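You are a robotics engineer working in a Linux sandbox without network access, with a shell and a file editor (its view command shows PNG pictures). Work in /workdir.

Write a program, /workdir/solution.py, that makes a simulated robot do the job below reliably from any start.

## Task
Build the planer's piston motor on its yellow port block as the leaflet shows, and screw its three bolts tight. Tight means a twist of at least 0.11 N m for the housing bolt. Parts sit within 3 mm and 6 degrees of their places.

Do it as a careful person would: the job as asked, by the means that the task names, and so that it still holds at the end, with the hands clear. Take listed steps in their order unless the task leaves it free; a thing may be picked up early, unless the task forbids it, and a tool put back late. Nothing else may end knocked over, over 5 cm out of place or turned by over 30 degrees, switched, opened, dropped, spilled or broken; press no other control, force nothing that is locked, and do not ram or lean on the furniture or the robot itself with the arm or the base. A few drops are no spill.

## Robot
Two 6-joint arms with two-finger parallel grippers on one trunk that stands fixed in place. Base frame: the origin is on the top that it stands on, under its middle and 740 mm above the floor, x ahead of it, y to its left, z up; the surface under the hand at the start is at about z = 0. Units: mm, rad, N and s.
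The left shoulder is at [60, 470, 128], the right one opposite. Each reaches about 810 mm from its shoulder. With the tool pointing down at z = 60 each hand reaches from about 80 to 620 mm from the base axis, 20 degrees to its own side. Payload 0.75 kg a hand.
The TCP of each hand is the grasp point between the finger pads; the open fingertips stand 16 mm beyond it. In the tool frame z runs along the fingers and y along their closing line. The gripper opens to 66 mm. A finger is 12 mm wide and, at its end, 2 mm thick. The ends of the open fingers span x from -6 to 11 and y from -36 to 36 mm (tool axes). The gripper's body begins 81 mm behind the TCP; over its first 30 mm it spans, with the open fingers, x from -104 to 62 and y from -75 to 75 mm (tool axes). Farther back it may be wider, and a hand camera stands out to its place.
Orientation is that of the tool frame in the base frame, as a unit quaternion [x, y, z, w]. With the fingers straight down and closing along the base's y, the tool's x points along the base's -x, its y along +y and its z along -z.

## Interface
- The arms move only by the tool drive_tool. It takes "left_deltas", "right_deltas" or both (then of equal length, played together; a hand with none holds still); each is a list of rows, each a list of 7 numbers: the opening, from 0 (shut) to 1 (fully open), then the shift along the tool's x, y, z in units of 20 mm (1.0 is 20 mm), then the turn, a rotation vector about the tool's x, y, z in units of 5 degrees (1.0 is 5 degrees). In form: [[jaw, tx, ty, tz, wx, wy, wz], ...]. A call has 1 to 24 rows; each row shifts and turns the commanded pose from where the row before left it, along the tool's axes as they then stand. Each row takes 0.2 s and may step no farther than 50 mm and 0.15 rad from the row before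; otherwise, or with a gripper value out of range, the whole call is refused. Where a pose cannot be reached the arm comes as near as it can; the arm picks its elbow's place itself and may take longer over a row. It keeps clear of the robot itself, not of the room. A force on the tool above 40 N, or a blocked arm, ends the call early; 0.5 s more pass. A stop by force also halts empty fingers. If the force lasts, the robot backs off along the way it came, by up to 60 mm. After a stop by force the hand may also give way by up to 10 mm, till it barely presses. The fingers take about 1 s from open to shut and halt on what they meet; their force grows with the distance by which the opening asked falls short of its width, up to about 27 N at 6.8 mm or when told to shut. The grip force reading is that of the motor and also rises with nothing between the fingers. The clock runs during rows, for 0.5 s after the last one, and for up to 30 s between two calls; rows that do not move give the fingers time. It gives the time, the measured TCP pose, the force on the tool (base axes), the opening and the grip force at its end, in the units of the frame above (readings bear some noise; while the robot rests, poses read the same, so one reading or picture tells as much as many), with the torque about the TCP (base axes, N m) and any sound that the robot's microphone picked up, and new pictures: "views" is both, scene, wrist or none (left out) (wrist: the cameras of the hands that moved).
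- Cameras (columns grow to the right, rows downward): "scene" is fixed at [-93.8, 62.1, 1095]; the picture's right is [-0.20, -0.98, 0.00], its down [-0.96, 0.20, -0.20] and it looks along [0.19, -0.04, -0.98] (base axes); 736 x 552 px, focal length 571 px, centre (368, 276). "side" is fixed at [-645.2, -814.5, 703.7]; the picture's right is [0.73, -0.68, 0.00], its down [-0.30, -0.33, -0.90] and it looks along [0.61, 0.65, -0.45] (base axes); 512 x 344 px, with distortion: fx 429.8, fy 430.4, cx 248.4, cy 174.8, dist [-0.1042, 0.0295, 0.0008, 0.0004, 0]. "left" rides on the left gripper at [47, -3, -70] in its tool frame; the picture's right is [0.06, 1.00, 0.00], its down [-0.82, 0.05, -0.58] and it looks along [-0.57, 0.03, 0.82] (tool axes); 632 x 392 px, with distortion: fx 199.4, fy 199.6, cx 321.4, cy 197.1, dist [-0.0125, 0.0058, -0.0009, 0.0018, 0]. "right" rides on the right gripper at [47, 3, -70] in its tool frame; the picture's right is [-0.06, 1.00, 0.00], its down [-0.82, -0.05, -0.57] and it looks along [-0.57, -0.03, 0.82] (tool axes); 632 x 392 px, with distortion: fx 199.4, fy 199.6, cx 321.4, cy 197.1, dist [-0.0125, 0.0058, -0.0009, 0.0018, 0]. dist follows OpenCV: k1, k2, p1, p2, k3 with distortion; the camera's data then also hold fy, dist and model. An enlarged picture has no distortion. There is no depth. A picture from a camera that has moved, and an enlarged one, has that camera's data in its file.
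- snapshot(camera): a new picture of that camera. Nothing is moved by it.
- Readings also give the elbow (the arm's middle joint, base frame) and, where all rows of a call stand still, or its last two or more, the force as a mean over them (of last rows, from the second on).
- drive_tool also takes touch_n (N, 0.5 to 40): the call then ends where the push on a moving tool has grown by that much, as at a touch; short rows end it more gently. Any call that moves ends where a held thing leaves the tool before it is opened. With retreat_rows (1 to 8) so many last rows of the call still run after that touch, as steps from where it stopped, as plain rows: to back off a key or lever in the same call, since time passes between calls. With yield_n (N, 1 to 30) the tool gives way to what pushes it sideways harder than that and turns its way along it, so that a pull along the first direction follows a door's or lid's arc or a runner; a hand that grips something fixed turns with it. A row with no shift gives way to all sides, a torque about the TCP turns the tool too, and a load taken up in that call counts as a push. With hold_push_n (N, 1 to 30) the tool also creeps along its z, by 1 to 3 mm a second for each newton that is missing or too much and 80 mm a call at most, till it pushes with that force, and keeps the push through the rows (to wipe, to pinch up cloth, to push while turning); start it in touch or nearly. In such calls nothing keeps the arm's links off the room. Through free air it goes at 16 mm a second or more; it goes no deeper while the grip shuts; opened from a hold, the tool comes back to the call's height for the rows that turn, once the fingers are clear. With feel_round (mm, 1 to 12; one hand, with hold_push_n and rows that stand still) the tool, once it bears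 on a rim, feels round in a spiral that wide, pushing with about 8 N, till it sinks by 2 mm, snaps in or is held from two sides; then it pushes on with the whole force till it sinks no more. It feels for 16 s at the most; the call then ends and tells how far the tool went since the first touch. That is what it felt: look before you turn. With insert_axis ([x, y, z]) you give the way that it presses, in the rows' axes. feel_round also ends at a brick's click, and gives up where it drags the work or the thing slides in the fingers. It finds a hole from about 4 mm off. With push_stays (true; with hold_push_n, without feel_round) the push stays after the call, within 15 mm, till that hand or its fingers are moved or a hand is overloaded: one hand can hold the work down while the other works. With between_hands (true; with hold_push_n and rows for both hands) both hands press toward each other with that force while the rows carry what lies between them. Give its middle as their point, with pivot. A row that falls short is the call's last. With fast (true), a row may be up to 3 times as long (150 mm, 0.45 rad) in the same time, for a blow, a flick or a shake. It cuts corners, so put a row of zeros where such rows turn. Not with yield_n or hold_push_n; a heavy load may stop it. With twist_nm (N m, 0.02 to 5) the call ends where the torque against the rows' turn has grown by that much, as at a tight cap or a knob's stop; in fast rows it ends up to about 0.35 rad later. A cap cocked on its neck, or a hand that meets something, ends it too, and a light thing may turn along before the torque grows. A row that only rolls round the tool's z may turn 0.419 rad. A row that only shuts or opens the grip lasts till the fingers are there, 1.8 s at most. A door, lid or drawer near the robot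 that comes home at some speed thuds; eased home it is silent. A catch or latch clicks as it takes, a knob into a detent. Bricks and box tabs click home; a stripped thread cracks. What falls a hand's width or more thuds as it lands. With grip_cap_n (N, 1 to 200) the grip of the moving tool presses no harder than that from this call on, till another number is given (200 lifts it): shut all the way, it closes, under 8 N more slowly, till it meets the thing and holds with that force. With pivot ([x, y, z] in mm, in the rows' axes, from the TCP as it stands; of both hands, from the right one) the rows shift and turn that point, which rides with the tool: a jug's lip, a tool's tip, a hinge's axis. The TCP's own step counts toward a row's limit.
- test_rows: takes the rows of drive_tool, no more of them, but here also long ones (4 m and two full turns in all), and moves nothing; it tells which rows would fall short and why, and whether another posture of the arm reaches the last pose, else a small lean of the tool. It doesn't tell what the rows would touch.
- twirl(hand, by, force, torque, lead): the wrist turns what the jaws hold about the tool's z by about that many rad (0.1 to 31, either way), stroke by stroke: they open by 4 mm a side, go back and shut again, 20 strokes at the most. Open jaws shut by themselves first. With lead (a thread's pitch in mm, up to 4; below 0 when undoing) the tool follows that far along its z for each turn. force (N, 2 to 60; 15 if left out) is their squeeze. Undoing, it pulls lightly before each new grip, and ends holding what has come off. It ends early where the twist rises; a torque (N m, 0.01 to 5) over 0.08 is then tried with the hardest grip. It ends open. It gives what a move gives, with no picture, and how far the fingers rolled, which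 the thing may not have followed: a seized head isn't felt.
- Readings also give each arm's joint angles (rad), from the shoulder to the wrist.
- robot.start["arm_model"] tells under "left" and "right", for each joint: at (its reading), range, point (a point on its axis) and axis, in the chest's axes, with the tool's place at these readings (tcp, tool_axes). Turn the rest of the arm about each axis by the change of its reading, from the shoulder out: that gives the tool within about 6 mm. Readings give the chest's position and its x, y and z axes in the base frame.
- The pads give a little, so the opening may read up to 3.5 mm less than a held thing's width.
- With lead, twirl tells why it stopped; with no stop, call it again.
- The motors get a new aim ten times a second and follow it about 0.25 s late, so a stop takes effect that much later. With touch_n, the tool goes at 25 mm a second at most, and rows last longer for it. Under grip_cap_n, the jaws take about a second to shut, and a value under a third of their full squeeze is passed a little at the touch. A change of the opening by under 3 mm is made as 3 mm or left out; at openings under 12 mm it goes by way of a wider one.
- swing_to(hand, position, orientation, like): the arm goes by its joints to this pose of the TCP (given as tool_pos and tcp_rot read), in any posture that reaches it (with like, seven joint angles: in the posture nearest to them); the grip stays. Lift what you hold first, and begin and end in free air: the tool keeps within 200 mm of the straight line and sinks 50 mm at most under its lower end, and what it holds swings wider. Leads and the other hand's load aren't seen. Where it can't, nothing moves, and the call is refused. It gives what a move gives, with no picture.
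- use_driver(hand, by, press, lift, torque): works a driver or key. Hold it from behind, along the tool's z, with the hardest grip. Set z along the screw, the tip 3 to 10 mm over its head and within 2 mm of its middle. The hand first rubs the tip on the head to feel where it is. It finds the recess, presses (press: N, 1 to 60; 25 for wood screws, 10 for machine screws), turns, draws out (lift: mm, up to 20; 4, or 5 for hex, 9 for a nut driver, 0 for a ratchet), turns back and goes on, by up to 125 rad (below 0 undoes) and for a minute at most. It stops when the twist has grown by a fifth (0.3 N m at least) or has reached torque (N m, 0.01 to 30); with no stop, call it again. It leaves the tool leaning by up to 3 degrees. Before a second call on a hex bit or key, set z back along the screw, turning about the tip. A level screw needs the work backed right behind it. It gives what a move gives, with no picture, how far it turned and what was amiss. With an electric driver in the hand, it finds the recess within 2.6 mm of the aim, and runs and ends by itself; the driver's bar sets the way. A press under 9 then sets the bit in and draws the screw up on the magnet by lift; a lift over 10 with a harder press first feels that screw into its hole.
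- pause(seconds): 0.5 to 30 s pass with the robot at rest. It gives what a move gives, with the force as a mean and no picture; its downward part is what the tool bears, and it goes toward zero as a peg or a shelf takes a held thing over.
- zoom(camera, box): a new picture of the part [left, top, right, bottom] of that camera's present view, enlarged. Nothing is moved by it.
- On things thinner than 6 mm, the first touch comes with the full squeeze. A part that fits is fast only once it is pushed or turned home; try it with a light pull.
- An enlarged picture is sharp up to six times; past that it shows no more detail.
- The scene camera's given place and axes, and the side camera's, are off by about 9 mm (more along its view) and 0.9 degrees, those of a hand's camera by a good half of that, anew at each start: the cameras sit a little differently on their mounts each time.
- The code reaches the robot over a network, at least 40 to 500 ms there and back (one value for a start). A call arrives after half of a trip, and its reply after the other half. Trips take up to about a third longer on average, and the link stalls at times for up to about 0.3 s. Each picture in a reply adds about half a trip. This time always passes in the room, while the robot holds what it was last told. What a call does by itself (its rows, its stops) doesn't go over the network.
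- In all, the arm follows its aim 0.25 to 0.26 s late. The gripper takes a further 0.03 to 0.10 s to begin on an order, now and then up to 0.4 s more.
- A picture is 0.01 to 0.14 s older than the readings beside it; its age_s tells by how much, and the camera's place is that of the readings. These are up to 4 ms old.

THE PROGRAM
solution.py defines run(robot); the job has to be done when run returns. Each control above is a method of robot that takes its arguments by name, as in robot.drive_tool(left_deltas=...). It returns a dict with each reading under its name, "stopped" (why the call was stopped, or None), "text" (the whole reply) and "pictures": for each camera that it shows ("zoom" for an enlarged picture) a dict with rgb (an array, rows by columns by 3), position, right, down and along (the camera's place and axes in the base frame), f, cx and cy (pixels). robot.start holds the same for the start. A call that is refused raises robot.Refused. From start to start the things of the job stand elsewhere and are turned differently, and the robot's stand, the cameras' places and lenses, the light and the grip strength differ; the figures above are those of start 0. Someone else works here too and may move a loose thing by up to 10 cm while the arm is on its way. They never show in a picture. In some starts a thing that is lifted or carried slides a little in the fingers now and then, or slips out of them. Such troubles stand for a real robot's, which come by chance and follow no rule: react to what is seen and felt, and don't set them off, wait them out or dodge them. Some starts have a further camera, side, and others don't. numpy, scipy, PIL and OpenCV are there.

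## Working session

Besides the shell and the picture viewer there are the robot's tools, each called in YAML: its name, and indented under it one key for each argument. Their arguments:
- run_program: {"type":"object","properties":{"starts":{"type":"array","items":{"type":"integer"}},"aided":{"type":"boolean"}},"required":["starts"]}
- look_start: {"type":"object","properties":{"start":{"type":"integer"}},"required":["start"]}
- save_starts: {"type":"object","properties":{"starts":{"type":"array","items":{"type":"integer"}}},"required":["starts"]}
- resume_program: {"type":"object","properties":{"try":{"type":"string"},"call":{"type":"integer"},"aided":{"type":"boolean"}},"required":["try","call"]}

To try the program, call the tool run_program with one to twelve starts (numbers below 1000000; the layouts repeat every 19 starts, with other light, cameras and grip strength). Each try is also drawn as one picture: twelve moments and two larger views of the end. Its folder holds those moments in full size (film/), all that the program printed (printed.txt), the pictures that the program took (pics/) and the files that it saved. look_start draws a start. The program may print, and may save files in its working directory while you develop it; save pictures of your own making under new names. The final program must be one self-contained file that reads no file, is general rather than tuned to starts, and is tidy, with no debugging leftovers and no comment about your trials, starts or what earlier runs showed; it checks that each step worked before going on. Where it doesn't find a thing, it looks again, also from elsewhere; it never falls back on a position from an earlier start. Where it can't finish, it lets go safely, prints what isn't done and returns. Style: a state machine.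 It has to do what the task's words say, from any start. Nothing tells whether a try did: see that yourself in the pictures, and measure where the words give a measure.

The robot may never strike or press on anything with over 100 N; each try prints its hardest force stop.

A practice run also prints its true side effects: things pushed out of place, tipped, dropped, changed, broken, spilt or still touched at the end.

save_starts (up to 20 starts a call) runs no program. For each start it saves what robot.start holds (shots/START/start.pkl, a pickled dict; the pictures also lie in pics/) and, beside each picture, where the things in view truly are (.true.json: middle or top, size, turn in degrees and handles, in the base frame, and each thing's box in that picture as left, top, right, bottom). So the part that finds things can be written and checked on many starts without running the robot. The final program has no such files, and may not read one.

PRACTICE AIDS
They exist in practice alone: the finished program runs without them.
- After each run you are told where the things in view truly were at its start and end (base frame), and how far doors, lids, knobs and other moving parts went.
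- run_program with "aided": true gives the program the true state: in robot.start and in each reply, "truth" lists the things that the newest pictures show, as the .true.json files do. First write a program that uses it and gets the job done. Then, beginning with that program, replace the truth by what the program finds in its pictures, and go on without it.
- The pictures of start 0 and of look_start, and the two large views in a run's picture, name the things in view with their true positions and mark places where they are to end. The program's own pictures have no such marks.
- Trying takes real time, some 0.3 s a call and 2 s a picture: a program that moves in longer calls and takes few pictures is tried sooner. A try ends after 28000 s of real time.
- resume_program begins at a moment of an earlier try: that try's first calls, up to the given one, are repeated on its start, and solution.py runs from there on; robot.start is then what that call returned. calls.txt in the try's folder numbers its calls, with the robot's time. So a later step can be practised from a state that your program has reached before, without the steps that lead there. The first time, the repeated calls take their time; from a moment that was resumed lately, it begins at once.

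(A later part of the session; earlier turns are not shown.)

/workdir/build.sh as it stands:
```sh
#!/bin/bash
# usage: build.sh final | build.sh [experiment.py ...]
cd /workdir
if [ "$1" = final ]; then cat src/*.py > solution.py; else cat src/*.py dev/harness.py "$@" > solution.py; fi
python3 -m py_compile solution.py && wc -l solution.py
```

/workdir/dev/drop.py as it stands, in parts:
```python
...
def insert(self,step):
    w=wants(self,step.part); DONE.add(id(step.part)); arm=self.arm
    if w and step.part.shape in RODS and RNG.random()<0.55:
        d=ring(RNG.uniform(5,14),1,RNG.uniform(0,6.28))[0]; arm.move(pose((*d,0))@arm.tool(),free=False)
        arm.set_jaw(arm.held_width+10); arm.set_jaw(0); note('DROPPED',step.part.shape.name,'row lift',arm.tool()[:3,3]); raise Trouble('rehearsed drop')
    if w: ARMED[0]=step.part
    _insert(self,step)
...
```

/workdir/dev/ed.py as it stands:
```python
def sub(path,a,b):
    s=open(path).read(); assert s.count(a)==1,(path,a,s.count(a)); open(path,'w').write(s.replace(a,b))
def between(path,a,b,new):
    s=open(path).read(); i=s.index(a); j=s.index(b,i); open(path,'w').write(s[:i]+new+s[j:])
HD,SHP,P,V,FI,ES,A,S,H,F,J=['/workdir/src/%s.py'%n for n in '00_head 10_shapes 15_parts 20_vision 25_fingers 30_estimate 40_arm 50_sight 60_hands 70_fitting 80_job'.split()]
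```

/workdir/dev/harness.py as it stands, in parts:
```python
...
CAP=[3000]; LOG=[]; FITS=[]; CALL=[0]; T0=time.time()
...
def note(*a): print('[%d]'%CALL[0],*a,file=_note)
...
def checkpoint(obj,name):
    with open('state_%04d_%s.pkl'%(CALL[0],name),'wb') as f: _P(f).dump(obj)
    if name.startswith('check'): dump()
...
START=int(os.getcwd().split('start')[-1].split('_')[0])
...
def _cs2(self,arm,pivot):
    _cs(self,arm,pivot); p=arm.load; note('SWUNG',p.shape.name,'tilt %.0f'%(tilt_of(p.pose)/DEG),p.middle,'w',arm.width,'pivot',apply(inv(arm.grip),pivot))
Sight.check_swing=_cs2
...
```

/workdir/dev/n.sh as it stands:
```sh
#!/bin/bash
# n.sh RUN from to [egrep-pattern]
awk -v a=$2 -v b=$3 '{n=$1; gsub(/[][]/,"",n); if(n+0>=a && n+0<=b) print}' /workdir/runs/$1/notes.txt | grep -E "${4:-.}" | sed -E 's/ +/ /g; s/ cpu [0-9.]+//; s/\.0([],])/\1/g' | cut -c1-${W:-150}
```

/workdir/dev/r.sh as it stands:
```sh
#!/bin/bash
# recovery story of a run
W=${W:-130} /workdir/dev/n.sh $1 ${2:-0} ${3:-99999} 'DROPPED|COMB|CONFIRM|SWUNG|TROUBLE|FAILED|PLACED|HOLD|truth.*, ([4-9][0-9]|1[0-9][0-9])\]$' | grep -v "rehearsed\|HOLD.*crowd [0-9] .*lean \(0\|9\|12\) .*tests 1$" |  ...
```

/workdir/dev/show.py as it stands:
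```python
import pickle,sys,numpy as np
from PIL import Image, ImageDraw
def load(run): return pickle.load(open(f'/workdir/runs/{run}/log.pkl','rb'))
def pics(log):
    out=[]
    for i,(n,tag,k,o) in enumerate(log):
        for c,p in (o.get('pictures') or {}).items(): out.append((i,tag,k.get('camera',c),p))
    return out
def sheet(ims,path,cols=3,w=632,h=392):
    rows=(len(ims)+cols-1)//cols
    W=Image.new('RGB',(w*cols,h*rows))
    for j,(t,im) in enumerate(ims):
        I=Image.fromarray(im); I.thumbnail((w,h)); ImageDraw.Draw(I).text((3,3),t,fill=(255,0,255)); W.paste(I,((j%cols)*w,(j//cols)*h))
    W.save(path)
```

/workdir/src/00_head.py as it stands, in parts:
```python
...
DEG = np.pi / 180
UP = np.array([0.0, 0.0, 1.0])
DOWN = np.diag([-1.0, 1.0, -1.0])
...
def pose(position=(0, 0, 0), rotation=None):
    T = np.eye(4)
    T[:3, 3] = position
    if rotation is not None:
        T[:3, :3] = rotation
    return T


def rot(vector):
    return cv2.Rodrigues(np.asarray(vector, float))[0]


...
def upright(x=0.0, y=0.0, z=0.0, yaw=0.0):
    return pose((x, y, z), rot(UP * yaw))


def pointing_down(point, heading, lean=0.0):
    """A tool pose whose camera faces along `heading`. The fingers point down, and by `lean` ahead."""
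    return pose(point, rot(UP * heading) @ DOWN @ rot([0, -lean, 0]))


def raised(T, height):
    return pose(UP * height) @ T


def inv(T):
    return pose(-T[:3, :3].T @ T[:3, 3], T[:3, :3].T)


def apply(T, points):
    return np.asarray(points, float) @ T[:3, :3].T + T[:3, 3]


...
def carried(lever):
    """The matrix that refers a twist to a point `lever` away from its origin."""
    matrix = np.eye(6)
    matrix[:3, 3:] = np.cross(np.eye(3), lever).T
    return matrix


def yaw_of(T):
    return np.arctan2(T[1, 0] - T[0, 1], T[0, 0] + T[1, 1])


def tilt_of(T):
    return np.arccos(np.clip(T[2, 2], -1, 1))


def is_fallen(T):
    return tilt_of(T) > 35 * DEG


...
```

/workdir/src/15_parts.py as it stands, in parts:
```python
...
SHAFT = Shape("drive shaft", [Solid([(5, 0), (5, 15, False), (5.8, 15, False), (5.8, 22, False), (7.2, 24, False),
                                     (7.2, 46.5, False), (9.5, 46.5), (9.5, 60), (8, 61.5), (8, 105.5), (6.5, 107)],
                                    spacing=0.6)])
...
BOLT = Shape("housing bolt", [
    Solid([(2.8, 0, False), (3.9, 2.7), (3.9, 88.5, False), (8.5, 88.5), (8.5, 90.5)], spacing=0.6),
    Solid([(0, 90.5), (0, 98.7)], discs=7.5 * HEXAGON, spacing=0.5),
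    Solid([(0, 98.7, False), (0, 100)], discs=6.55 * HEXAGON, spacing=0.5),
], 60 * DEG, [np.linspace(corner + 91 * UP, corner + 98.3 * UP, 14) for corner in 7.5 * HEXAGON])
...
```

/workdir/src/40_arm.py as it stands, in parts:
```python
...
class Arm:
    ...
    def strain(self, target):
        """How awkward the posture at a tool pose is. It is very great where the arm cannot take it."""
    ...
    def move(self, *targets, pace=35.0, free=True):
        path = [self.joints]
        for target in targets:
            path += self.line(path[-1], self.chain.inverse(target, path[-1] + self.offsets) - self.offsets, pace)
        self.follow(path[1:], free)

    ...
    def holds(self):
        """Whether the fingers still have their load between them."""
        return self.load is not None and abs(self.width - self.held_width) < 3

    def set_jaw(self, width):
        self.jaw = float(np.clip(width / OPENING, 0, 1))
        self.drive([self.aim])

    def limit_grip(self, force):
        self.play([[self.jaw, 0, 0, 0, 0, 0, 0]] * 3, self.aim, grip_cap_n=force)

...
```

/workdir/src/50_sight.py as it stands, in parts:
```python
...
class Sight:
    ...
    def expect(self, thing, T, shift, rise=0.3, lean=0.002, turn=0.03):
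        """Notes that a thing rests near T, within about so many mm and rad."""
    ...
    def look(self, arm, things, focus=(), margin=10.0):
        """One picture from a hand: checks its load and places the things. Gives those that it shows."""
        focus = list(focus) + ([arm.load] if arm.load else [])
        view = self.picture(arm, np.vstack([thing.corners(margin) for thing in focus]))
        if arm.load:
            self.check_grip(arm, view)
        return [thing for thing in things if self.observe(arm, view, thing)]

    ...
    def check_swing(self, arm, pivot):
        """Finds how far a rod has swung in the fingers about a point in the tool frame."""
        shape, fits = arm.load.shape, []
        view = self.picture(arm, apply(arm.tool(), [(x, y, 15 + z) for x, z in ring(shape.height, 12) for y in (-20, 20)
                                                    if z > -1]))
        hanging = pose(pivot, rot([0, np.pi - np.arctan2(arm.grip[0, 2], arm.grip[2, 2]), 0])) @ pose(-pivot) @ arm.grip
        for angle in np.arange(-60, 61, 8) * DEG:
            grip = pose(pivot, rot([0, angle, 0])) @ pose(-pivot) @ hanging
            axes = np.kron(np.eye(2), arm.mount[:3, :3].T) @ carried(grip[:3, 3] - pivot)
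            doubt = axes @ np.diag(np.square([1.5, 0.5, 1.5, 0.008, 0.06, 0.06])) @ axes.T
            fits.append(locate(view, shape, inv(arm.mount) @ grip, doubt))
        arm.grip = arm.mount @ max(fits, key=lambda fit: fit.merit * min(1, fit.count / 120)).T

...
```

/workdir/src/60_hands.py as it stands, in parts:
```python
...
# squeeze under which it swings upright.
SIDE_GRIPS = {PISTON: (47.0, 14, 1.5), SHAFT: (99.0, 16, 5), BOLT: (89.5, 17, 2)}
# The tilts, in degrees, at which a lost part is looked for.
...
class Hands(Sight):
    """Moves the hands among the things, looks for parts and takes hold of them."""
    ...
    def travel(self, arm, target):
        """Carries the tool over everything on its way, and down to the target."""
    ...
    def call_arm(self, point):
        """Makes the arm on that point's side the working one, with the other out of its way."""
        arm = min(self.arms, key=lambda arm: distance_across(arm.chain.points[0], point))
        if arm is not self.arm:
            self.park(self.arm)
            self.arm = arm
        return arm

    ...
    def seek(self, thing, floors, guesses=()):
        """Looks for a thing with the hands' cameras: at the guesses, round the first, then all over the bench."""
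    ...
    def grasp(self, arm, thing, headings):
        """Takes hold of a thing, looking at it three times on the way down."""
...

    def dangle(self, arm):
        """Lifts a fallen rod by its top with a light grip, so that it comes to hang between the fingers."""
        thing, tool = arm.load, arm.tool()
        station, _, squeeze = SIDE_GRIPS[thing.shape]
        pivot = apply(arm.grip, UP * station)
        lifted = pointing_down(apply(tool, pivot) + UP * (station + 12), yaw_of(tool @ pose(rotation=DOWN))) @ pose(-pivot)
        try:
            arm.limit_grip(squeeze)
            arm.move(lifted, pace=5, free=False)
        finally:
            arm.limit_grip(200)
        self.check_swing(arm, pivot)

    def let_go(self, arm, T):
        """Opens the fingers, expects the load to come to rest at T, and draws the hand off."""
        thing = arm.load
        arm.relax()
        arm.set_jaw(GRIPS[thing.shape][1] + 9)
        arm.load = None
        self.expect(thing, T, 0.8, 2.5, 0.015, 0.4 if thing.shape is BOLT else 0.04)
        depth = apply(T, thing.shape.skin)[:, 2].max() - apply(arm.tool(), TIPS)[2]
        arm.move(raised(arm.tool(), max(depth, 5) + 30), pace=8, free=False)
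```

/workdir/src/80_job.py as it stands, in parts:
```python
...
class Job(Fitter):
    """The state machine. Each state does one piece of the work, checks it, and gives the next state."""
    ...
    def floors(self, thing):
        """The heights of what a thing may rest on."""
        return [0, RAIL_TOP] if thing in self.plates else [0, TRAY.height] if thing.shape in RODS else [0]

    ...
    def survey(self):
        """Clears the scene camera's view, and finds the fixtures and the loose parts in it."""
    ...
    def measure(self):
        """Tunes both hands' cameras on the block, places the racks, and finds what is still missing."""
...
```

```bash
cd /workdir; for r in 029_start0 029_start1 029_start2 030_start0 030_start1 030_start2 031_start0 031_start1; do echo == $r; grep -E "SWUNG|HOLD.*lean|PIVOT|cap " runs/$r/notes.txt | grep -B1 -E "SWUNG|PIVOT|cap " | grep -v '^--' | sed -E 's/ +/ /g' | cut -c1-150 | head -24; done; cat dev/g1.py
```

```text
== 029_start0
== 029_start1
== 029_start2
== 030_start0
== 030_start1
[108] SWUNG drive shaft tilt 11 [ 235.17 -488.46 70.08] w 15.0 pivot [ -2.66 1.43 101.8 ]
== 030_start2
== 031_start0
[786] HOLD piston cost 54 crowd 23 head 337 lean 33 [ -13.94 -144.18 19.59] tests 2
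[812] SWUNG piston tilt 57 [ 12.93 -155.34 51.6 ] w 12.4 pivot [ 0.05 -0.06 47.01]
== 031_start1
[711] HOLD piston cost 230 crowd 211 head 23 lean 22 [ 231.58 -126.89 21.71] tests 1
[739] SWUNG piston tilt 61 [ 219.9 -135.68 45.55] w 12.2 pivot [-2.75 0.75 46.9 ]
[755] HOLD piston cost 140 crowd 125 head 314 lean -11 [ 97.7 -37.85 20.62] tests 1
[778] SWUNG piston tilt 33 [103.47 -43.82 40.82] w 12.2 pivot [-0.92 -0.52 44.88]
[853] HOLD piston cost 25 crowd 18 head 106 lean 11 [190.68 -82.95 30.77] tests 1
[874] SWUNG piston tilt 69 [ 197.11 -101.03 67.6 ] w 12.2 pivot [ 0.71 -0.56 45.8 ]
# pivot experiment: lay a rod down, find it, take it from the side, let it hang
def lay(job,arm,part,xy,az):
    T=upright(*xy,6,az); best=min((arm.strain(upright(*xy,20,y)@inv(arm.grip)),y) for y in np.arange(0,6.28,.3))[1]
    T=upright(*xy,12,best)@pose(rotation=rot([np.cos(az)*.3,np.sin(az)*.3,0]))
    job.travel(arm,T@inv(arm.grip)); arm.set_jaw(50); arm.load=None; arm.move(raised(arm.tool(),90),free=False)
    job.expect(part,upright(*xy,0),3); arm.robot.pause(seconds=1.5)
def dev_main(rob):
    job=Job(rob); job.survey(); job.measure()
    if START==0:
        arm=job.arms[1]
        for p,h in (((150,-390,22),0),((150,-390,22),3),((200,-390,22),0),((41,-348,22),1.5),((50,-30,22),1.5)):
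            here=arm.chain.forward(arm.aim)[0]; rows=[]
            for there in (pointing_down((*p[:2],200),h),pointing_down(p,h)):
                st=twist_between(here,there).reshape(2,3)@here[:3,:3]; rows.append([1.0,*(st[0]/20).tolist(),*(st[1]/5/DEG).tolist()]); here=there
            r=rob.r.test_rows(right_deltas=rows); note('TEST',p,h,{k:v for k,v in r.items() if k!='pictures'})
    part,caps={0:(job.pistons[0],(2,1,3,1.5)),1:(job.shaft,(5,3,8)),2:(job.bolts[2],(3,10,2))}[START%3]
    arm=job.call_arm(part.middle); job.grasp(arm,part,yaw_of(part.pose)+np.arange(30,360,60)*DEG); arm.move(raised(arm.tool(),40),pace=8,free=False)
    for i,cap in enumerate(caps):
        lay(job,arm,part,(250,-385),i*1.7)
        checkpoint(job,'laid%d'%i)
        job.seek(part,job.floors(part),[part.pose]); SIDE_GRIPS[part.shape]=(*SIDE_GRIPS[part.shape][:2],cap)
        job.grasp(arm,part,[0,1,2,3]); job.look(arm,[]); note('CAP',cap,arm.width,'tilt %.0f'%(tilt_of(part.pose)/DEG))
        job.dangle(arm); job.look(arm,[]); note('AFTER',part.middle,'%.0f'%(tilt_of(part.pose)/DEG),arm.holds())
CAP[0]=900
```

```bash
cd /workdir; python3 - <<'E'
import sys; sys.path.insert(0,'dev')
import pickle
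for run,a,b in (('031_start0',803,816),('031_start1',731,742),('031_start1',770,780),('031_start1',866,876),('030_start1',98,110)):
    L,F=pickle.load(open('runs/%s/log.pkl'%run,'rb'))
    print(run)
    for c,n,t,k,r in L:
        if a<=c<=b:
            if n=='drive_tool':
                side='left' if 'left_deltas' in k else 'right'
                print(c,n,len(k[side+'_deltas']),'jaw',round(k[side+'_deltas'][-1][0],2),k.get('grip_cap_n'),'t',r['time'],'w',r[side+'_grip_width'],'F',r[side+'_grasp_force'],r[side+'_tool_pos'])
            else: print(c,n)
E
cd dev; cat d1.py
```

```text
031_start0
803 zoom
804 drive_tool 5 jaw 0.35 None t 1527.7 w 23.4 F 0.0 [-6.8, -146.8, 18.2]
805 drive_tool 5 jaw 0.35 None t 1529.6 w 23.4 F 0.0 [-7.2, -148.5, 18.0]
806 drive_tool 5 jaw 0.35 None t 1531.4 w 23.4 F 0.1 [-6.1, -147.7, 18.2]
807 drive_tool 1 jaw 0.0 None t 1532.7 w 12.5 F 27.2 [-6.2, -147.5, 18.3]
808 zoom
809 drive_tool 3 jaw 0.0 1.5 t 1534.9 w 13.3 F 3.0 [-6.6, -147.1, 18.5]
810 drive_tool 16 jaw 0.0 None t 1538.9 w 13.3 F 2.7 [3.4, -155.0, 73.3]
811 drive_tool 3 jaw 0.0 200 t 1540.3 w 12.4 F 26.6 [3.7, -155.4, 73.6]
812 zoom
813 drive_tool 24 jaw 0.0 None t 1548.6 w 12.4 F 26.7 [85.7, -81.7, 166.3]
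814 drive_tool 24 jaw 0.0 None t 1554.3 w 12.4 F 26.2 [207.7, 24.7, 177.3]
815 drive_tool 2 jaw 0.0 None t 1555.5 w 12.4 F 27.1 [207.7, 24.8, 177.3]
816 zoom
031_start1
731 drive_tool 5 jaw 0.35 None t 1284.8 w 21.8 F 0.0 [228.4, -116.6, 24.0]
732 drive_tool 5 jaw 0.35 None t 1286.5 w 21.8 F 0.1 [228.3, -116.6, 23.9]
733 drive_tool 5 jaw 0.35 None t 1288.2 w 22.1 F 0.0 [228.1, -116.4, 23.9]
734 drive_tool 1 jaw 0.0 None t 1289.2 w 12.6 F 29.1 [229.7, -118.8, 23.7]
735 zoom
736 drive_tool 3 jaw 0.0 1.5 t 1291.0 w 13.3 F 3.7 [229.6, -118.4, 23.7]
737 drive_tool 16 jaw 0.0 None t 1295.0 w 13.3 F 2.8 [240.9, -120.3, 73.8]
738 drive_tool 3 jaw 0.0 200 t 1296.2 w 12.2 F 28.8 [241.0, -120.4, 73.8]
739 zoom
740 drive_tool 23 jaw 0.0 None t 1303.4 w 12.2 F 28.7 [211.8, 14.5, 170.7]
741 zoom
742 drive_tool 5 jaw 0.0 None t 1305.8 w 12.2 F 28.5 [214.5, 11.4, 159.6]
031_start1
770 drive_tool 5 jaw 0.35 None t 1349.3 w 22.4 F 0.1 [96.2, -33.7, 17.7]
771 zoom
772 drive_tool 5 jaw 0.35 None t 1351.4 w 22.4 F 0.1 [96.7, -32.2, 18.1]
773 drive_tool 1 jaw 0.0 None t 1352.6 w 12.2 F 28.6 [97.0, -32.1, 18.3]
774 zoom
775 drive_tool 3 jaw 0.0 1.5 t 1354.4 w 13.3 F 3.4 [96.4, -31.8, 18.8]
776 drive_tool 16 jaw 0.0 None t 1358.3 w 13.3 F 2.5 [92.4, -28.4, 76.2]
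777 drive_tool 3 jaw 0.0 200 t 1359.6 w 12.2 F 28.8 [92.5, -27.4, 76.3]
778 zoom
779 drive_tool 24 jaw 0.0 None t 1367.5 w 12.2 F 28.3 [120.8, -11.1, 182.8]
780 drive_tool 24 jaw 0.0 None t 1372.9 w 12.2 F 28.9 [184.9, 23.4, 186.0]
031_start1
866 drive_tool 5 jaw 0.35 None t 1514.8 w 22.4 F 0.0 [190.2, -75.1, 37.6]
867 drive_tool 5 jaw 0.35 None t 1516.4 w 22.4 F 0.1 [190.8, -75.8, 30.3]
868 zoom
869 drive_tool 1 jaw 0.0 None t 1518.2 w 12.2 F 29.6 [190.8, -75.5, 30.6]
870 zoom
871 drive_tool 3 jaw 0.0 1.5 t 1520.0 w 13.3 F 3.7 [191.6, -75.6, 30.8]
872 drive_tool 16 jaw 0.0 None t 1523.9 w 13.3 F 3.1 [190.6, -71.9, 87.9]
873 drive_tool 3 jaw 0.0 200 t 1525.2 w 12.2 F 28.7 [190.6, -71.8, 87.9]
874 zoom
875 drive_tool 24 jaw 0.0 None t 1533.0 w 12.2 F 29.2 [179.7, -3.4, 177.2]
876 drive_tool 15 jaw 0.0 None t 1536.6 w 12.2 F 29.3 [175.8, 17.4, 177.8]
030_start1
98 zoom
99 drive_tool 5 jaw 0.38 None t 208.8 w 24.5 F 0.0 [238.8, -490.0, 39.5]
100 drive_tool 7 jaw 0.38 None t 210.9 w 24.5 F 0.2 [239.0, -490.8, 22.6]
101 zoom
102 drive_tool 1 jaw 0.0 None t 212.4 w 15.0 F 28.9 [239.1, -490.6, 22.7]
103 zoom
104 drive_tool 3 jaw 0.0 5 t 214.2 w 15.6 F 6.2 [239.0, -491.0, 22.7]
105 drive_tool 24 jaw 0.0 None t 219.7 w 15.6 F 5.6 [238.7, -492.3, 133.2]
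106 drive_tool 3 jaw 0.0 None t 221.1 w 15.6 F 5.5 [238.8, -491.8, 133.6]
107 drive_tool 3 jaw 0.0 200 t 222.3 w 15.0 F 29.7 [238.8, -491.8, 133.6]
108 zoom
109 zoom
110 drive_tool 24 jaw 0.0 None t 229.9 w 15.0 F 29.2 [237.1, -426.3, 240.4]
from lib import *
r=Run(sys.argv[1]); k=float(sys.argv[2])
ims=[r.draw(int(c),k) if not c.startswith('r') else (c,cv2.resize(r.view(int(c[1:])).rgb,None,fx=k,fy=k,interpolation=cv2.INTER_CUBIC)) for c in sys.argv[3:]]
sheet(ims,'/workdir/pics/c1.png',2 if len(ims)>1 else 1,int(632*k),int(392*k))
```

View /workdir/start0/pics/000_scene.png

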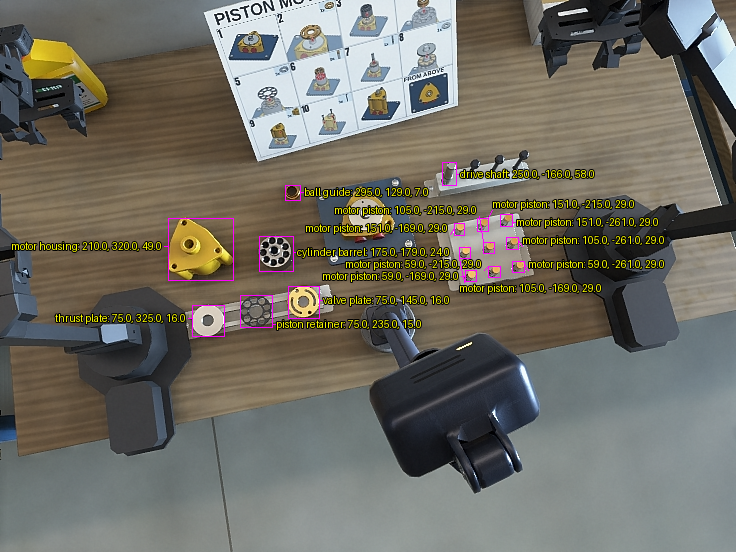

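```bash
cd /workdir; python3 - <<'E'
import pickle,numpy as np
s=pickle.load(open('shots/0/start.pkl','rb'))
print(np.array(s['arm_model']['right']['range']))
E
dev/r.sh 031_start1 700 900
```

```text
[[-3.05433  3.05433]
 [-1.81514  1.22173]
 [ 0.       0.     ]
 [ 0.03491  3.10669]
 [-3.05433  3.05433]
 [-1.8326   2.19911]
 [-3.05433  3.05433]]
[710] PLACED piston 
[711] HOLD piston cost 230 crowd 211 head 23 lean 22 [ 231.58 -126.89 21.71] tests 1
[739] SWUNG piston tilt 61 [ 219.9 -135.68 45.55] w 12.2 pivot [-2.75 0.75 46.9 ]
[754] PLACED piston 
[755] HOLD piston cost 140 crowd 125 head 314 lean -11 [ 97.7 -37.85 20.62] tests 1
[778] SWUNG piston tilt 33 [103.47 -43.82 40.82] w 12.2 pivot [-0.92 -0.52 44.88]
[828] TROUBLE fit piston 8 ('the piston is held up')
[846] truth piston [[196, 24, 117], -22, 42]
[849] truth piston [[193, 24, 112], -27, 56]
[852] PLACED piston 
[853] HOLD piston cost 25 crowd 18 head 106 lean 11 [190.68 -82.95 30.77] tests 1
[874] SWUNG piston tilt 69 [ 197.11 -101.03 67.6 ] w 12.2 pivot [ 0.71 -0.56 45.8 ]
[878] truth piston [[169, 147, 7], -175, 89]
[879] TROUBLE fit piston 7 ('the piston is held up')
[887] TROUBLE fit piston 7 ('the place for the piston is not seen')
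[890] FAILED piston 7
[891] truth piston [[187, -60, 138], 77, 70]
[892] truth piston [[199, -100, 52], 173, 73]
[893] truth piston [[199, -101, 12], 176, 76]
[894] truth piston [[199, -102, 12], 177, 76]
[895] truth piston [[199, -102, 12], 174, 75]
```

```bash
cd /workdir; rm -rf dev/src_031; cp -r src dev/src_031; cd dev; python3 - <<'E'
from ed import *
between(H,'    def dangle(self, arm):','    def let_go(self, arm, T):','''    def dangle(self, arm):
        """Lifts a fallen rod by its top with a light grip, so that it comes to hang between the fingers.

        Where it sticks at a slant, the hand leans that way too, so that the rod's weight bears harder.
        """
        station, _, squeeze = SIDE_GRIPS[arm.load.shape]
        pivot, heading, lean = apply(arm.grip, UP * station), yaw_of(arm.tool() @ pose(rotation=DOWN)), 0.0
        point = apply(arm.tool(), pivot) + UP * (station + 35)
        for _ in range(4):
            arm.limit_grip(squeeze)
            arm.move(pointing_down(point, heading, lean) @ pose(-pivot), pace=6, free=False)
            arm.limit_grip(200)
            self.check_swing(arm, pivot)
            if abs(slant_of(arm.grip)) < 15 * DEG:
                break
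            lean = np.clip(slant_of(arm.grip), -45 * DEG, 45 * DEG)

''')
sub(H,'PISTON: (47.0, 14, 1.5), SHAFT: (99.0, 16, 5), BOLT: (89.5, 17, 2)','PISTON: (47.0, 14, 1), SHAFT: (99.0, 16, 4), BOLT: (89.5, 17, 1.2)')
sub(HD,'def is_fallen(T):','''def slant_of(grip):
    """By how much the foot of a held part points ahead of the fingers."""
    return np.arctan2(grip[0, 2], -grip[2, 2])


def is_fallen(T):''')
between(S,'        hanging = pose(pivot,','            axes = np.kron(np.eye(2), arm.mount[:3, :3].T) @ carried(grip[:3, 3] - pivot)','''        before = slant_of(arm.grip)
        for slant in np.sign(before) * np.arange(abs(before), -50 * DEG, -8 * DEG):
            grip = pose(pivot, rot([0, before - slant, 0])) @ pose(-pivot) @ arm.grip
''')
E
python3 - <<'E'
from lib import *
# sign checks
for s in (0.5,-0.9):
    tool=pointing_down((0,0,0),0.0,0); rod=pose(rotation=rot([0,-s,0]))  # foot = -z axis -> points to +x (ahead) for s>0
    print('foot',-rod[:3,2],'slant',slant_of(inv(tool)@rod), 'fingers at lean',pointing_down((0,0,0),0.0,s)[:3,2])
    g=inv(tool)@rod; print(slant_of(pose(rotation=rot([0,s-0.2,0]))@g))
E
cat > g2.py <<'E'
# pivot experiment: lay a rod down, find it, take it from the side, let it hang
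def lay(job,arm,part,xy,az):
    best=min((arm.strain(upright(*xy,20,y)@inv(arm.grip)),y) for y in np.arange(0,6.28,.3))[1]
    T=upright(*xy,5,best)@pose(rotation=rot([np.cos(az)*.3,np.sin(az)*.3,0]))
    job.travel(arm,T@inv(arm.grip)); arm.set_jaw(50); arm.load=None; arm.move(raised(arm.tool(),90),free=False)
    job.expect(part,upright(*xy,0),3); arm.robot.pause(seconds=1.5)
Hands.frontier=lambda s,h,t=None: 430+0.55*h
def dev_main(rob):
    job=Job(rob); job.survey(); job.measure()
    part=job.bolts[2] if START%3==2 else job.pistons[0]
    arm=job.call_arm(part.middle); job.grasp(arm,part,yaw_of(part.pose)+np.arange(30,360,60)*DEG); arm.move(raised(arm.tool(),40),pace=8,free=False)
    for i in range(5):
        lay(job,arm,part,(345,-400),i*1.7)
        checkpoint(job,'laid%d'%i)
        job.seek(part,job.floors(part),[part.pose])
        job.grasp(arm,part,[0,1,2,3]); job.look(arm,[]); note('CAP',arm.width,'tilt %.0f'%(tilt_of(part.pose)/DEG),'slant %.0f'%(slant_of(arm.grip)/DEG))
        if is_fallen(part.pose): job.dangle(arm)
        job.look(arm,[]); note('AFTER',part.middle,'%.0f'%(tilt_of(part.pose)/DEG),arm.holds())
CAP[0]=800
E
python3 - <<'E'
from ed import *
sub('/workdir/dev/harness.py',"'tilt %.0f'%(tilt_of(p.pose)/DEG),p.middle,'w',arm.width","'tilt %.0f slant %.0f'%(tilt_of(p.pose)/DEG,slant_of(arm.grip)/DEG),p.middle,'w',arm.width")
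E
cd ..; ./build.sh dev/g2.py
```

```text
foot [ 0.48 -0.   -0.88] slant 0.5 fingers at lean [ 0.48  0.   -0.88]
0.19999999999999998
foot [-0.78 -0.   -0.62] slant -0.9 fingers at lean [-0.78  0.   -0.62]
0.20000000000000004
2017 solution.py
```

run_program:
  starts: [0,1,2]
  aided: true

```text
start 0: the program ran to its end; ended at 253 s after 114 calls; force stops 1, the hardest at 40 N; side effects: none; picture: runs/032_start0/film.png
truly, at the start (base frame, mm): valve plate middle [75.0, 145.0, 16.0], turned -70.0 degrees; cylinder barrel middle [175.0, 179.0, 24.0], turned -86.0 degrees; ball guide middle [295.0, 129.0, 7.0], turned -108.0 degrees; piston retainer middle [75.0, 235.0, 15.0], turned -90.0 degrees; motor piston middle [59.0, -169.0, 29.0], turned -90.0 degrees; motor piston middle [59.0, -215.0, 29.0], turned -90.0 degrees; motor piston middle [59.0, -261.0, 29.0], turned -90.0 degrees; motor piston middle [105.0, -169.0, 29.0], turned -90.0 degrees; motor piston middle [105.0, -215.0, 29.0], turned -90.0 degrees; motor piston middle [105.0, -261.0, 29.0], turned -90.0 degrees; motor piston middle [151.0, -169.0, 29.0], turned -90.0 degrees; motor piston middle [151.0, -215.0, 29.0], turned -90.0 degrees; motor piston middle [151.0, -261.0, 29.0], turned -90.0 degrees; drive shaft middle [250.0, -166.0, 58.0], turned -90.0 degrees; thrust plate middle [75.0, 325.0, 16.0], turned -90.0 degrees; motor housing middle [210.0, 320.0, 49.0], turned -80.0 degrees
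truly, at the end (base frame, mm): valve plate middle [75.0, 145.0, 16.0], turned -70.0 degrees; cylinder barrel middle [175.0, 179.0, 24.0], turned -86.0 degrees; ball guide middle [295.0, 129.0, 7.0], turned -108.0 degrees; piston retainer middle [75.0, 235.0, 15.0], turned -90.0 degrees; motor piston middle [59.0, -169.0, 29.0], turned -90.0 degrees; motor piston middle [59.0, -215.0, 29.0], turned -90.0 degrees; motor piston middle [312.0, -411.0, 7.0], turned -82.0 degrees; motor piston middle [105.0, -169.0, 29.0], turned -90.0 degrees; motor piston middle [105.0, -215.0, 29.0], turned -90.0 degrees; motor piston middle [105.0, -261.0, 29.0], turned -90.0 degrees; motor piston middle [151.0, -169.0, 29.0], turned -90.0 degrees; motor piston middle [151.0, -215.0, 29.0], turned -90.0 degrees; motor piston middle [151.0, -261.0, 29.0], turned -90.0 degrees; drive shaft middle [250.0, -166.0, 58.0], turned -90.0 degrees; thrust plate middle [75.0, 325.0, 16.0], turned -90.0 degrees; motor housing middle [210.0, 320.0, 49.0], turned -80.0 degrees
Traceback (most recent call last):
  File "solution.py", line 950, in trim
    self.follow([self.joints + step * (np.abs(J * step).max(axis=0) > 0.3)])
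    ~~~~~~~~~~~^^^^^^^^^^^^^^^^^^^^^^^^^^^^^^^^^^^^^^^^^^^^^^^^^^^^^^^^^^^^^
  File "solution.py", line 1941, in follow
    q0=self.joints; _follow(self,path,free); J=self.chain.forward(self.joints)[1]; e=self.joints-path[-1]
                    ~~~~~~~^^^^^^^^^^^^^^^^
  File "solution.py", line 887, in follow
    self.drive(aims + [aims[-1]] * 2 + [aims[-1] - heading * play])
    ~~~~~~~~~~^^^^^^^^^^^^^^^^^^^^^^^^^^^^^^^^^^^^^^^^^^^^^^^^^^^^^
  File "solution.py", line 848, in drive
    raise Trouble(stop)
<run_path>.Trouble: stopped in row 4 (right hand): the force on the tool passed its limit at 40 N (the readings are from after the stop); the commanded pose is now the measured one
calls 114 wall 327 cpu 123

start 1: the program ran to its end; ended at 351 s after 188 calls; force stops 0; side effects: none; picture: runs/032_start1/film.png
truly, at the start (base frame, mm): valve plate middle [75.0, 145.0, 16.0], turned -70.0 degrees; cylinder barrel middle [180.0, 167.0, 24.0], turned -102.0 degrees; ball guide middle [262.0, 170.0, 7.0], turned -65.0 degrees; piston retainer middle [75.0, 235.0, 15.0], turned -90.0 degrees; motor piston middle [59.0, -169.0, 29.0], turned -90.0 degrees; motor piston middle [59.0, -215.0, 29.0], turned -90.0 degrees; motor piston middle [59.0, -261.0, 29.0], turned -90.0 degrees; motor piston middle [105.0, -169.0, 29.0], turned -90.0 degrees; motor piston middle [105.0, -215.0, 29.0], turned -90.0 degrees; motor piston middle [105.0, -261.0, 29.0], turned -90.0 degrees; motor piston middle [151.0, -169.0, 29.0], turned -90.0 degrees; motor piston middle [151.0, -215.0, 29.0], turned -90.0 degrees; motor piston middle [151.0, -261.0, 29.0], turned -90.0 degrees; drive shaft middle [250.0, -166.0, 58.0], turned -90.0 degrees;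 thrust plate middle [75.0, 325.0, 16.0], turned -90.0 degrees; motor housing middle [226.0, 285.0, 49.0], turned -89.0 degrees
truly, at the end (base frame, mm): valve plate middle [75.0, 145.0, 16.0], turned -70.0 degrees; cylinder barrel middle [180.0, 167.0, 24.0], turned -102.0 degrees; ball guide middle [262.0, 170.0, 7.0], turned -65.0 degrees; piston retainer middle [75.0, 235.0, 15.0], turned -90.0 degrees; motor piston middle [59.0, -169.0, 29.0], turned -90.0 degrees; motor piston middle [59.0, -215.0, 29.0], turned -90.0 degrees; motor piston middle [355.0, -412.0, 6.0], turned 129.0 degrees; motor piston middle [105.0, -169.0, 29.0], turned -90.0 degrees; motor piston middle [105.0, -215.0, 29.0], turned -90.0 degrees; motor piston middle [105.0, -261.0, 29.0], turned -90.0 degrees; motor piston middle [151.0, -169.0, 29.0], turned -90.0 degrees; motor piston middle [151.0, -215.0, 29.0], turned -90.0 degrees; motor piston middle [151.0, -261.0, 29.0], turned -90.0 degrees; drive shaft middle [250.0, -166.0, 58.0], turned -90.0 degrees; thrust plate middle [75.0, 325.0, 16.0], turned -90.0 degrees; motor housing middle [226.0, 285.0, 49.0], turned -89.0 degrees
Traceback (most recent call last):
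  File "solution.py", line 925, in move
    self.follow(path[1:], free)
    ~~~~~~~~~~~^^^^^^^^^^^^^^^^
  File "solution.py", line 1941, in follow
    q0=self.joints; _follow(self,path,free); J=self.chain.forward(self.joints)[1]; e=self.joints-path[-1]
                    ~~~~~~~^^^^^^^^^^^^^^^^
  File "solution.py", line 887, in follow
    self.drive(aims + [aims[-1]] * 2 + [aims[-1] - heading * play])
    ~~~~~~~~~~^^^^^^^^^^^^^^^^^^^^^^^^^^^^^^^^^^^^^^^^^^^^^^^^^^^^^
  File "solution.py", line 848, in drive
    raise Trouble(stop)
<run_path>.Trouble: stopped in row 9 (right hand): the held thing left the tool; the commanded pose is now the measured one
calls 188 wall 418 cpu 134

start 2: the program ran to its end; ended at 717 s after 336 calls; force stops 0; side effects: none; picture: runs/032_start2/film.png
truly, at the start (base frame, mm): valve plate middle [75.0, 145.0, 16.0], turned -70.0 degrees; cylinder barrel middle [161.0, 146.0, 24.0], turned -96.0 degrees; ball guide middle [236.0, 163.0, 7.0], turned -112.0 degrees; piston retainer middle [75.0, 235.0, 15.0], turned -90.0 degrees; motor piston middle [59.0, -169.0, 29.0], turned -90.0 degrees; motor piston middle [59.0, -215.0, 29.0], turned -90.0 degrees; motor piston middle [59.0, -261.0, 29.0], turned -90.0 degrees; motor piston middle [105.0, -169.0, 29.0], turned -90.0 degrees; motor piston middle [105.0, -215.0, 29.0], turned -90.0 degrees; motor piston middle [105.0, -261.0, 29.0], turned -90.0 degrees; motor piston middle [151.0, -169.0, 29.0], turned -90.0 degrees; motor piston middle [151.0, -215.0, 29.0], turned -90.0 degrees; motor piston middle [151.0, -261.0, 29.0], turned -90.0 degrees; drive shaft middle [250.0, -166.0, 58.0], turned -90.0 degrees; thrust plate middle [75.0, 325.0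, 16.0], turned -90.0 degrees; motor housing middle [286.0, 265.0, 49.0], turned -102.0 degrees
truly, at the end (base frame, mm): valve plate middle [75.0, 145.0, 16.0], turned -70.0 degrees; cylinder barrel middle [161.0, 146.0, 24.0], turned -96.0 degrees; ball guide middle [236.0, 163.0, 7.0], turned -112.0 degrees; piston retainer middle [75.0, 235.0, 15.0], turned -90.0 degrees; motor piston middle [59.0, -169.0, 29.0], turned -90.0 degrees; motor piston middle [59.0, -215.0, 29.0], turned -90.0 degrees; motor piston middle [59.0, -261.0, 29.0], turned -90.0 degrees; motor piston middle [105.0, -169.0, 29.0], turned -90.0 degrees; motor piston middle [105.0, -215.0, 29.0], turned -90.0 degrees; motor piston middle [105.0, -261.0, 29.0], turned -90.0 degrees; motor piston middle [151.0, -169.0, 29.0], turned -90.0 degrees; motor piston middle [151.0, -215.0, 29.0], turned -90.0 degrees; motor piston middle [151.0, -261.0, 29.0], turned -90.0 degrees; drive shaft middle [250.0, -166.0, 58.0], turned -90.0 degrees; thrust plate middle [75.0, 325.0, 16.0], turned -90.0 degrees; motor housing middle [286.0, 265.0, 49.0], turned -102.0 degrees
Traceback (most recent call last):
  File "solution.py", line 887, in follow
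    self.drive(aims + [aims[-1]] * 2 + [aims[-1] - heading * play])
    ~~~~~~~~~~^^^^^^^^^^^^^^^^^^^^^^^^^^^^^^^^^^^^^^^^^^^^^^^^^^^^^
  File "solution.py", line 846, in drive
    stop = self.play(self.rows(aims), aims[-1])
  File "solution.py", line 853, in play
    reply = self.robot.drive_tool(**{self.name + "_deltas": rows[first:first + 24]}, **options)
  File "solution.py", line 1888, in g
    if time.time()-T0>CAP[0]: raise TimeoutError('dev cap')
                              ^^^^^^^^^^^^^^^^^^^^^^^^^^^^^
TimeoutError: dev cap
calls 337 wall 801 cpu 287
```

```bash
cd /workdir; for s in 0 1 2; do echo == $s; W=140 dev/n.sh 032_start$s 60 9999 'CAP|SWUNG|AFTER|HOLD|CONFIRM|COMB|STOPPED'; done; W=170 dev/n.sh 032_start0 103 114 | grep -v truth
```

```text
== 0
[82] CONFIRM piston False [ 345. -400. 24.5] 0 -> [ 345. -400. 24.5] 0
[86] COMB [ 245. -500. 445. -300.] 0 [[314, -411, 7], [303, -430, 6]]
[94] CONFIRM piston True [ 314.21 -410.9 7.17] 93 -> [ 316.35 -410.88 2.77] 101
[95] HOLD piston cost 31 crowd 31 head 16 lean 0 [ 296.53 -416.54 12.3 ] tests 1
[114] drive_tool STOPPED stopped in row 4 (right hand): the force on the tool passed its limit at 40 N (the readings are from after the stop
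== 1
[84] CONFIRM piston False [ 345. -400. 24.5] 0 -> [ 345. -400. 24.5] 0
[88] COMB [ 245. -500. 445. -300.] 0 [[302, -291, 7], [311, -401, 7]]
[96] CONFIRM piston False [ 302.48 -291. 6.62] 92 -> [ 302.48 -291. 6.62] 92
[104] CONFIRM piston True [ 311.41 -400.84 6.68] 90 -> [ 311.96 -401.44 3.95] 90
[105] HOLD piston cost 4 crowd 3 head 4 lean 0 [ 291.01 -402.86 17.51] tests 1
[125] CAP 12.2 tilt 88 slant 88
[129] SWUNG piston tilt 24 slant 25 [ 299.62 -402.8 62.91] w 12.2 pivot [ 0.07 0.23 46.42]
[133] SWUNG piston tilt 49 slant 25 [ 307.88 -401. 70.93] w 12.2 pivot [ 0.06 0.25 45.62]
[137] SWUNG piston tilt 49 slant 25 [ 306.64 -401.08 71.17] w 12.2 pivot [ 0.04 0.28 44.88]
[141] SWUNG piston tilt 49 slant 25 [ 306.26 -401.4 71.94] w 12.2 pivot [ 0.03 0.3 44.32]
[142] AFTER [ 306.37 -401.39 71.99] 49 True
[154] CONFIRM piston False [ 345. -400. 24.5] 0 -> [ 345. -400. 24.5] 0
[158] COMB [ 245. -500. 445. -300.] 0 [[348, -414, 5], [307, -289, 7]]
[166] CONFIRM piston True [ 348.44 -413.67 5.34] 87 -> [ 348.62 -412.75 3.61] 89
[167] HOLD piston cost 4 crowd 3 head 33 lean 0 [ 331.06 -424.27 17.57] tests 1
[186] CAP 12.2 tilt 89 slant 89
[188] drive_tool STOPPED stopped in row 9 (right hand): the held thing left the tool; the commanded pose is now the measured one
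== 2
[82] CONFIRM housing bolt False [ 345. -400. 50.] 0 -> [ 345. -400. 50.] 0
[86] COMB [ 245. -500. 445. -300.] 0 [[332, -439, 6], [331, -438, 10]]
[94] CONFIRM housing bolt True [ 331.53 -439.34 6.38] 83 -> [ 332.4 -439.42 3.81] 90
[95] HOLD housing bolt cost 8 crowd 4 head 74 lean 0 [ 321.97 -475.96 17.28] tests 1
[117] CAP 15.6 tilt 89 slant 89
[122] SWUNG housing bolt tilt 34 slant 34 [ 329.26 -458.64 99.12] w 15.6 pivot [-0.04 0.47 85.89]
[126] SWUNG housing bolt tilt 30 slant -4 [ 327.45 -462.47 94.65] w 15.6 pivot [-2.08 2.31 86.98]
[127] AFTER [ 327.45 -462.55 94.58] 30 True
[140] CONFIRM housing bolt False [ 345. -400. 50.] 0 -> [ 345. -400. 50.] 0
[144] COMB [ 245. -500. 445. -300.] 0 [[308, -428, 6], [307, -428, 7]]
[152] CONFIRM housing bolt True [ 307.53 -427.69 6.32] 87 -> [ 307.74 -428.63 1.72] 93
[153] HOLD housing bolt cost 23 crowd 22 head 42 lean 0 [ 279.48 -453.97 13.54] tests 1
[179] CAP 15.6 tilt 90 slant 89
[184] SWUNG housing bolt tilt 36 slant 36 [ 299.78 -439.37 92.99] w 15.6 pivot [-0.29 -0.08 87.92]
[188] SWUNG housing bolt tilt 37 slant 2 [ 298.54 -443.81 94.54] w 15.6 pivot [-2.12 -1.6 86.7 ]
[189] AFTER [ 297.45 -444.7 94.46] 36 True
[201] CONFIRM housing bolt False [ 345. -400. 50.] 0 -> [ 345. -400. 50.] 0
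[205] COMB [ 245. -500. 445. -300.] 0 [[327, -424, 7], [327, -424, 8]]
[213] CONFIRM housing bolt True [ 327.18 -424.14 7.31] 86 -> [ 328.51 -425.43 1.15] 91
[214] HOLD housing bolt cost 20 crowd 17 head 69 lean 0 [ 315.14 -460.99 14.3 ] tests 1
[246] CAP 15.6 tilt 89 slant 89
[251] SWUNG housing bolt tilt 32 slant 32 [ 320.67 -446.72 94.44] w 15.6 pivot [-0.57 0.04 86.56]
[255] SWUNG housing bolt tilt 33 slant 1 [ 316.9 -447.04 91.93] w 15.6 pivot [-3.06 0.3 86.75]
[256] AFTER [ 316.84 -447.33 92.15] 33 True
[269] CONFIRM housing bolt False [ 345. -400. 50.] 0 -> [ 345. -400. 50.] 0
[273] COMB [ 245. -500. 445. -300.] 0 [[383, -379, 7], [382, -379, 9]]
[286] CONFIRM housing bolt False [ 382.93 -378.52 7.17] 84 -> [ 385.2 -379.78 0.87] 86
[299] CONFIRM housing bolt False [ 382.19 -378.75 9.04] 84 -> [ 384.51 -379.54 0.11] 86
[304] COMB [ 245. -500. 445. -300.] -1.3 [[382, -378, 8], [378, -377, 18]]
[308] COMB [ 293. -400. 450. -240.] 0 [[383, -378, 6], [378, -379, 16]]
[312] COMB [ 137. -400. 293. -240.] 0 []
[316] COMB [ 293. -240. 450. -80.] 0 []
[320] COMB [ 137. -240. 293. -80.] 0 []
[324] COMB [ 293. -400. 450. -240.] 1.3 [[385, -379, 6]]
[329] COMB [ -20. -400. 137. -240.] 0 []
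[334] COMB [ 137. -400. 293. -240.] 1.3 []
[103] mv r n 1 dq [ 1 22 28 0 -53 0] mm [ 1. 1.7 -0.1] tcp [ 297.5 -414.3 78.8] 
[104] mv r n 1 dq [ -5 22 30 -1 -53 -5] mm [-0.3 0.8 -0.6] tcp [ 296.2 -415.2 65.3] 
[105] mv r n 1 dq [ -5 29 21 2 -50 -5] mm [-0.6 -0.3 -0.7] tcp [ 295.9 -416.3 52.3] 
[106] mv r n 1 dq [ 1 33 18 -1 -51 4] mm [-1.5 -0.8 -0.3] tcp [ 295. -416.8 39.8] 
[107] fit piston f 690 sup 0.19 mer 0.13 d [ 1.08 1.7 -3.16] [ 0.74 -1.23 -0.18] chi 3.9
[108] mv r n 1 dq [ 0 17 0 -5 -28 12] mm [ 0.1 0.8 -0.9] tcp [ 296.5 -414.7 33.9] 
[109] mv r n 2 dq [ -7 31 12 5 -40 -7] mm [0.5 0.1 0.2] tcp [ 297.3 -415.6 23.9] 
[110] mv r n 2 dq [ -2 29 16 3 -46 -4] mm [ 0.4 -0.4 3.3] tcp [ 297.2 -416.1 16.9] 
[111] fit piston f 689 sup 0.20 mer 0.19 d [ 0.38 -0.48 0.2 ] [ 0.2 -1.6 -0.04] chi 1.4
[112] mv r n 1 dq [ 0 19 0 5 -9 0] mm [ 0.5 -0.7 4.5] tcp [ 297.3 -416.2 17.3] 
[113] mv r n 1 dq [ 0 19 0 5 -9 0] mm [ 0.6 -0.6 4.5] tcp [ 297.3 -416.2 17.2] 
[114] drive_tool STOPPED stopped in row 4 (right hand): the force on the tool passed its limit at 40 N (the readings are from after the stop); the commanded pose is now t
[114] Traceback (most recent call last):
```

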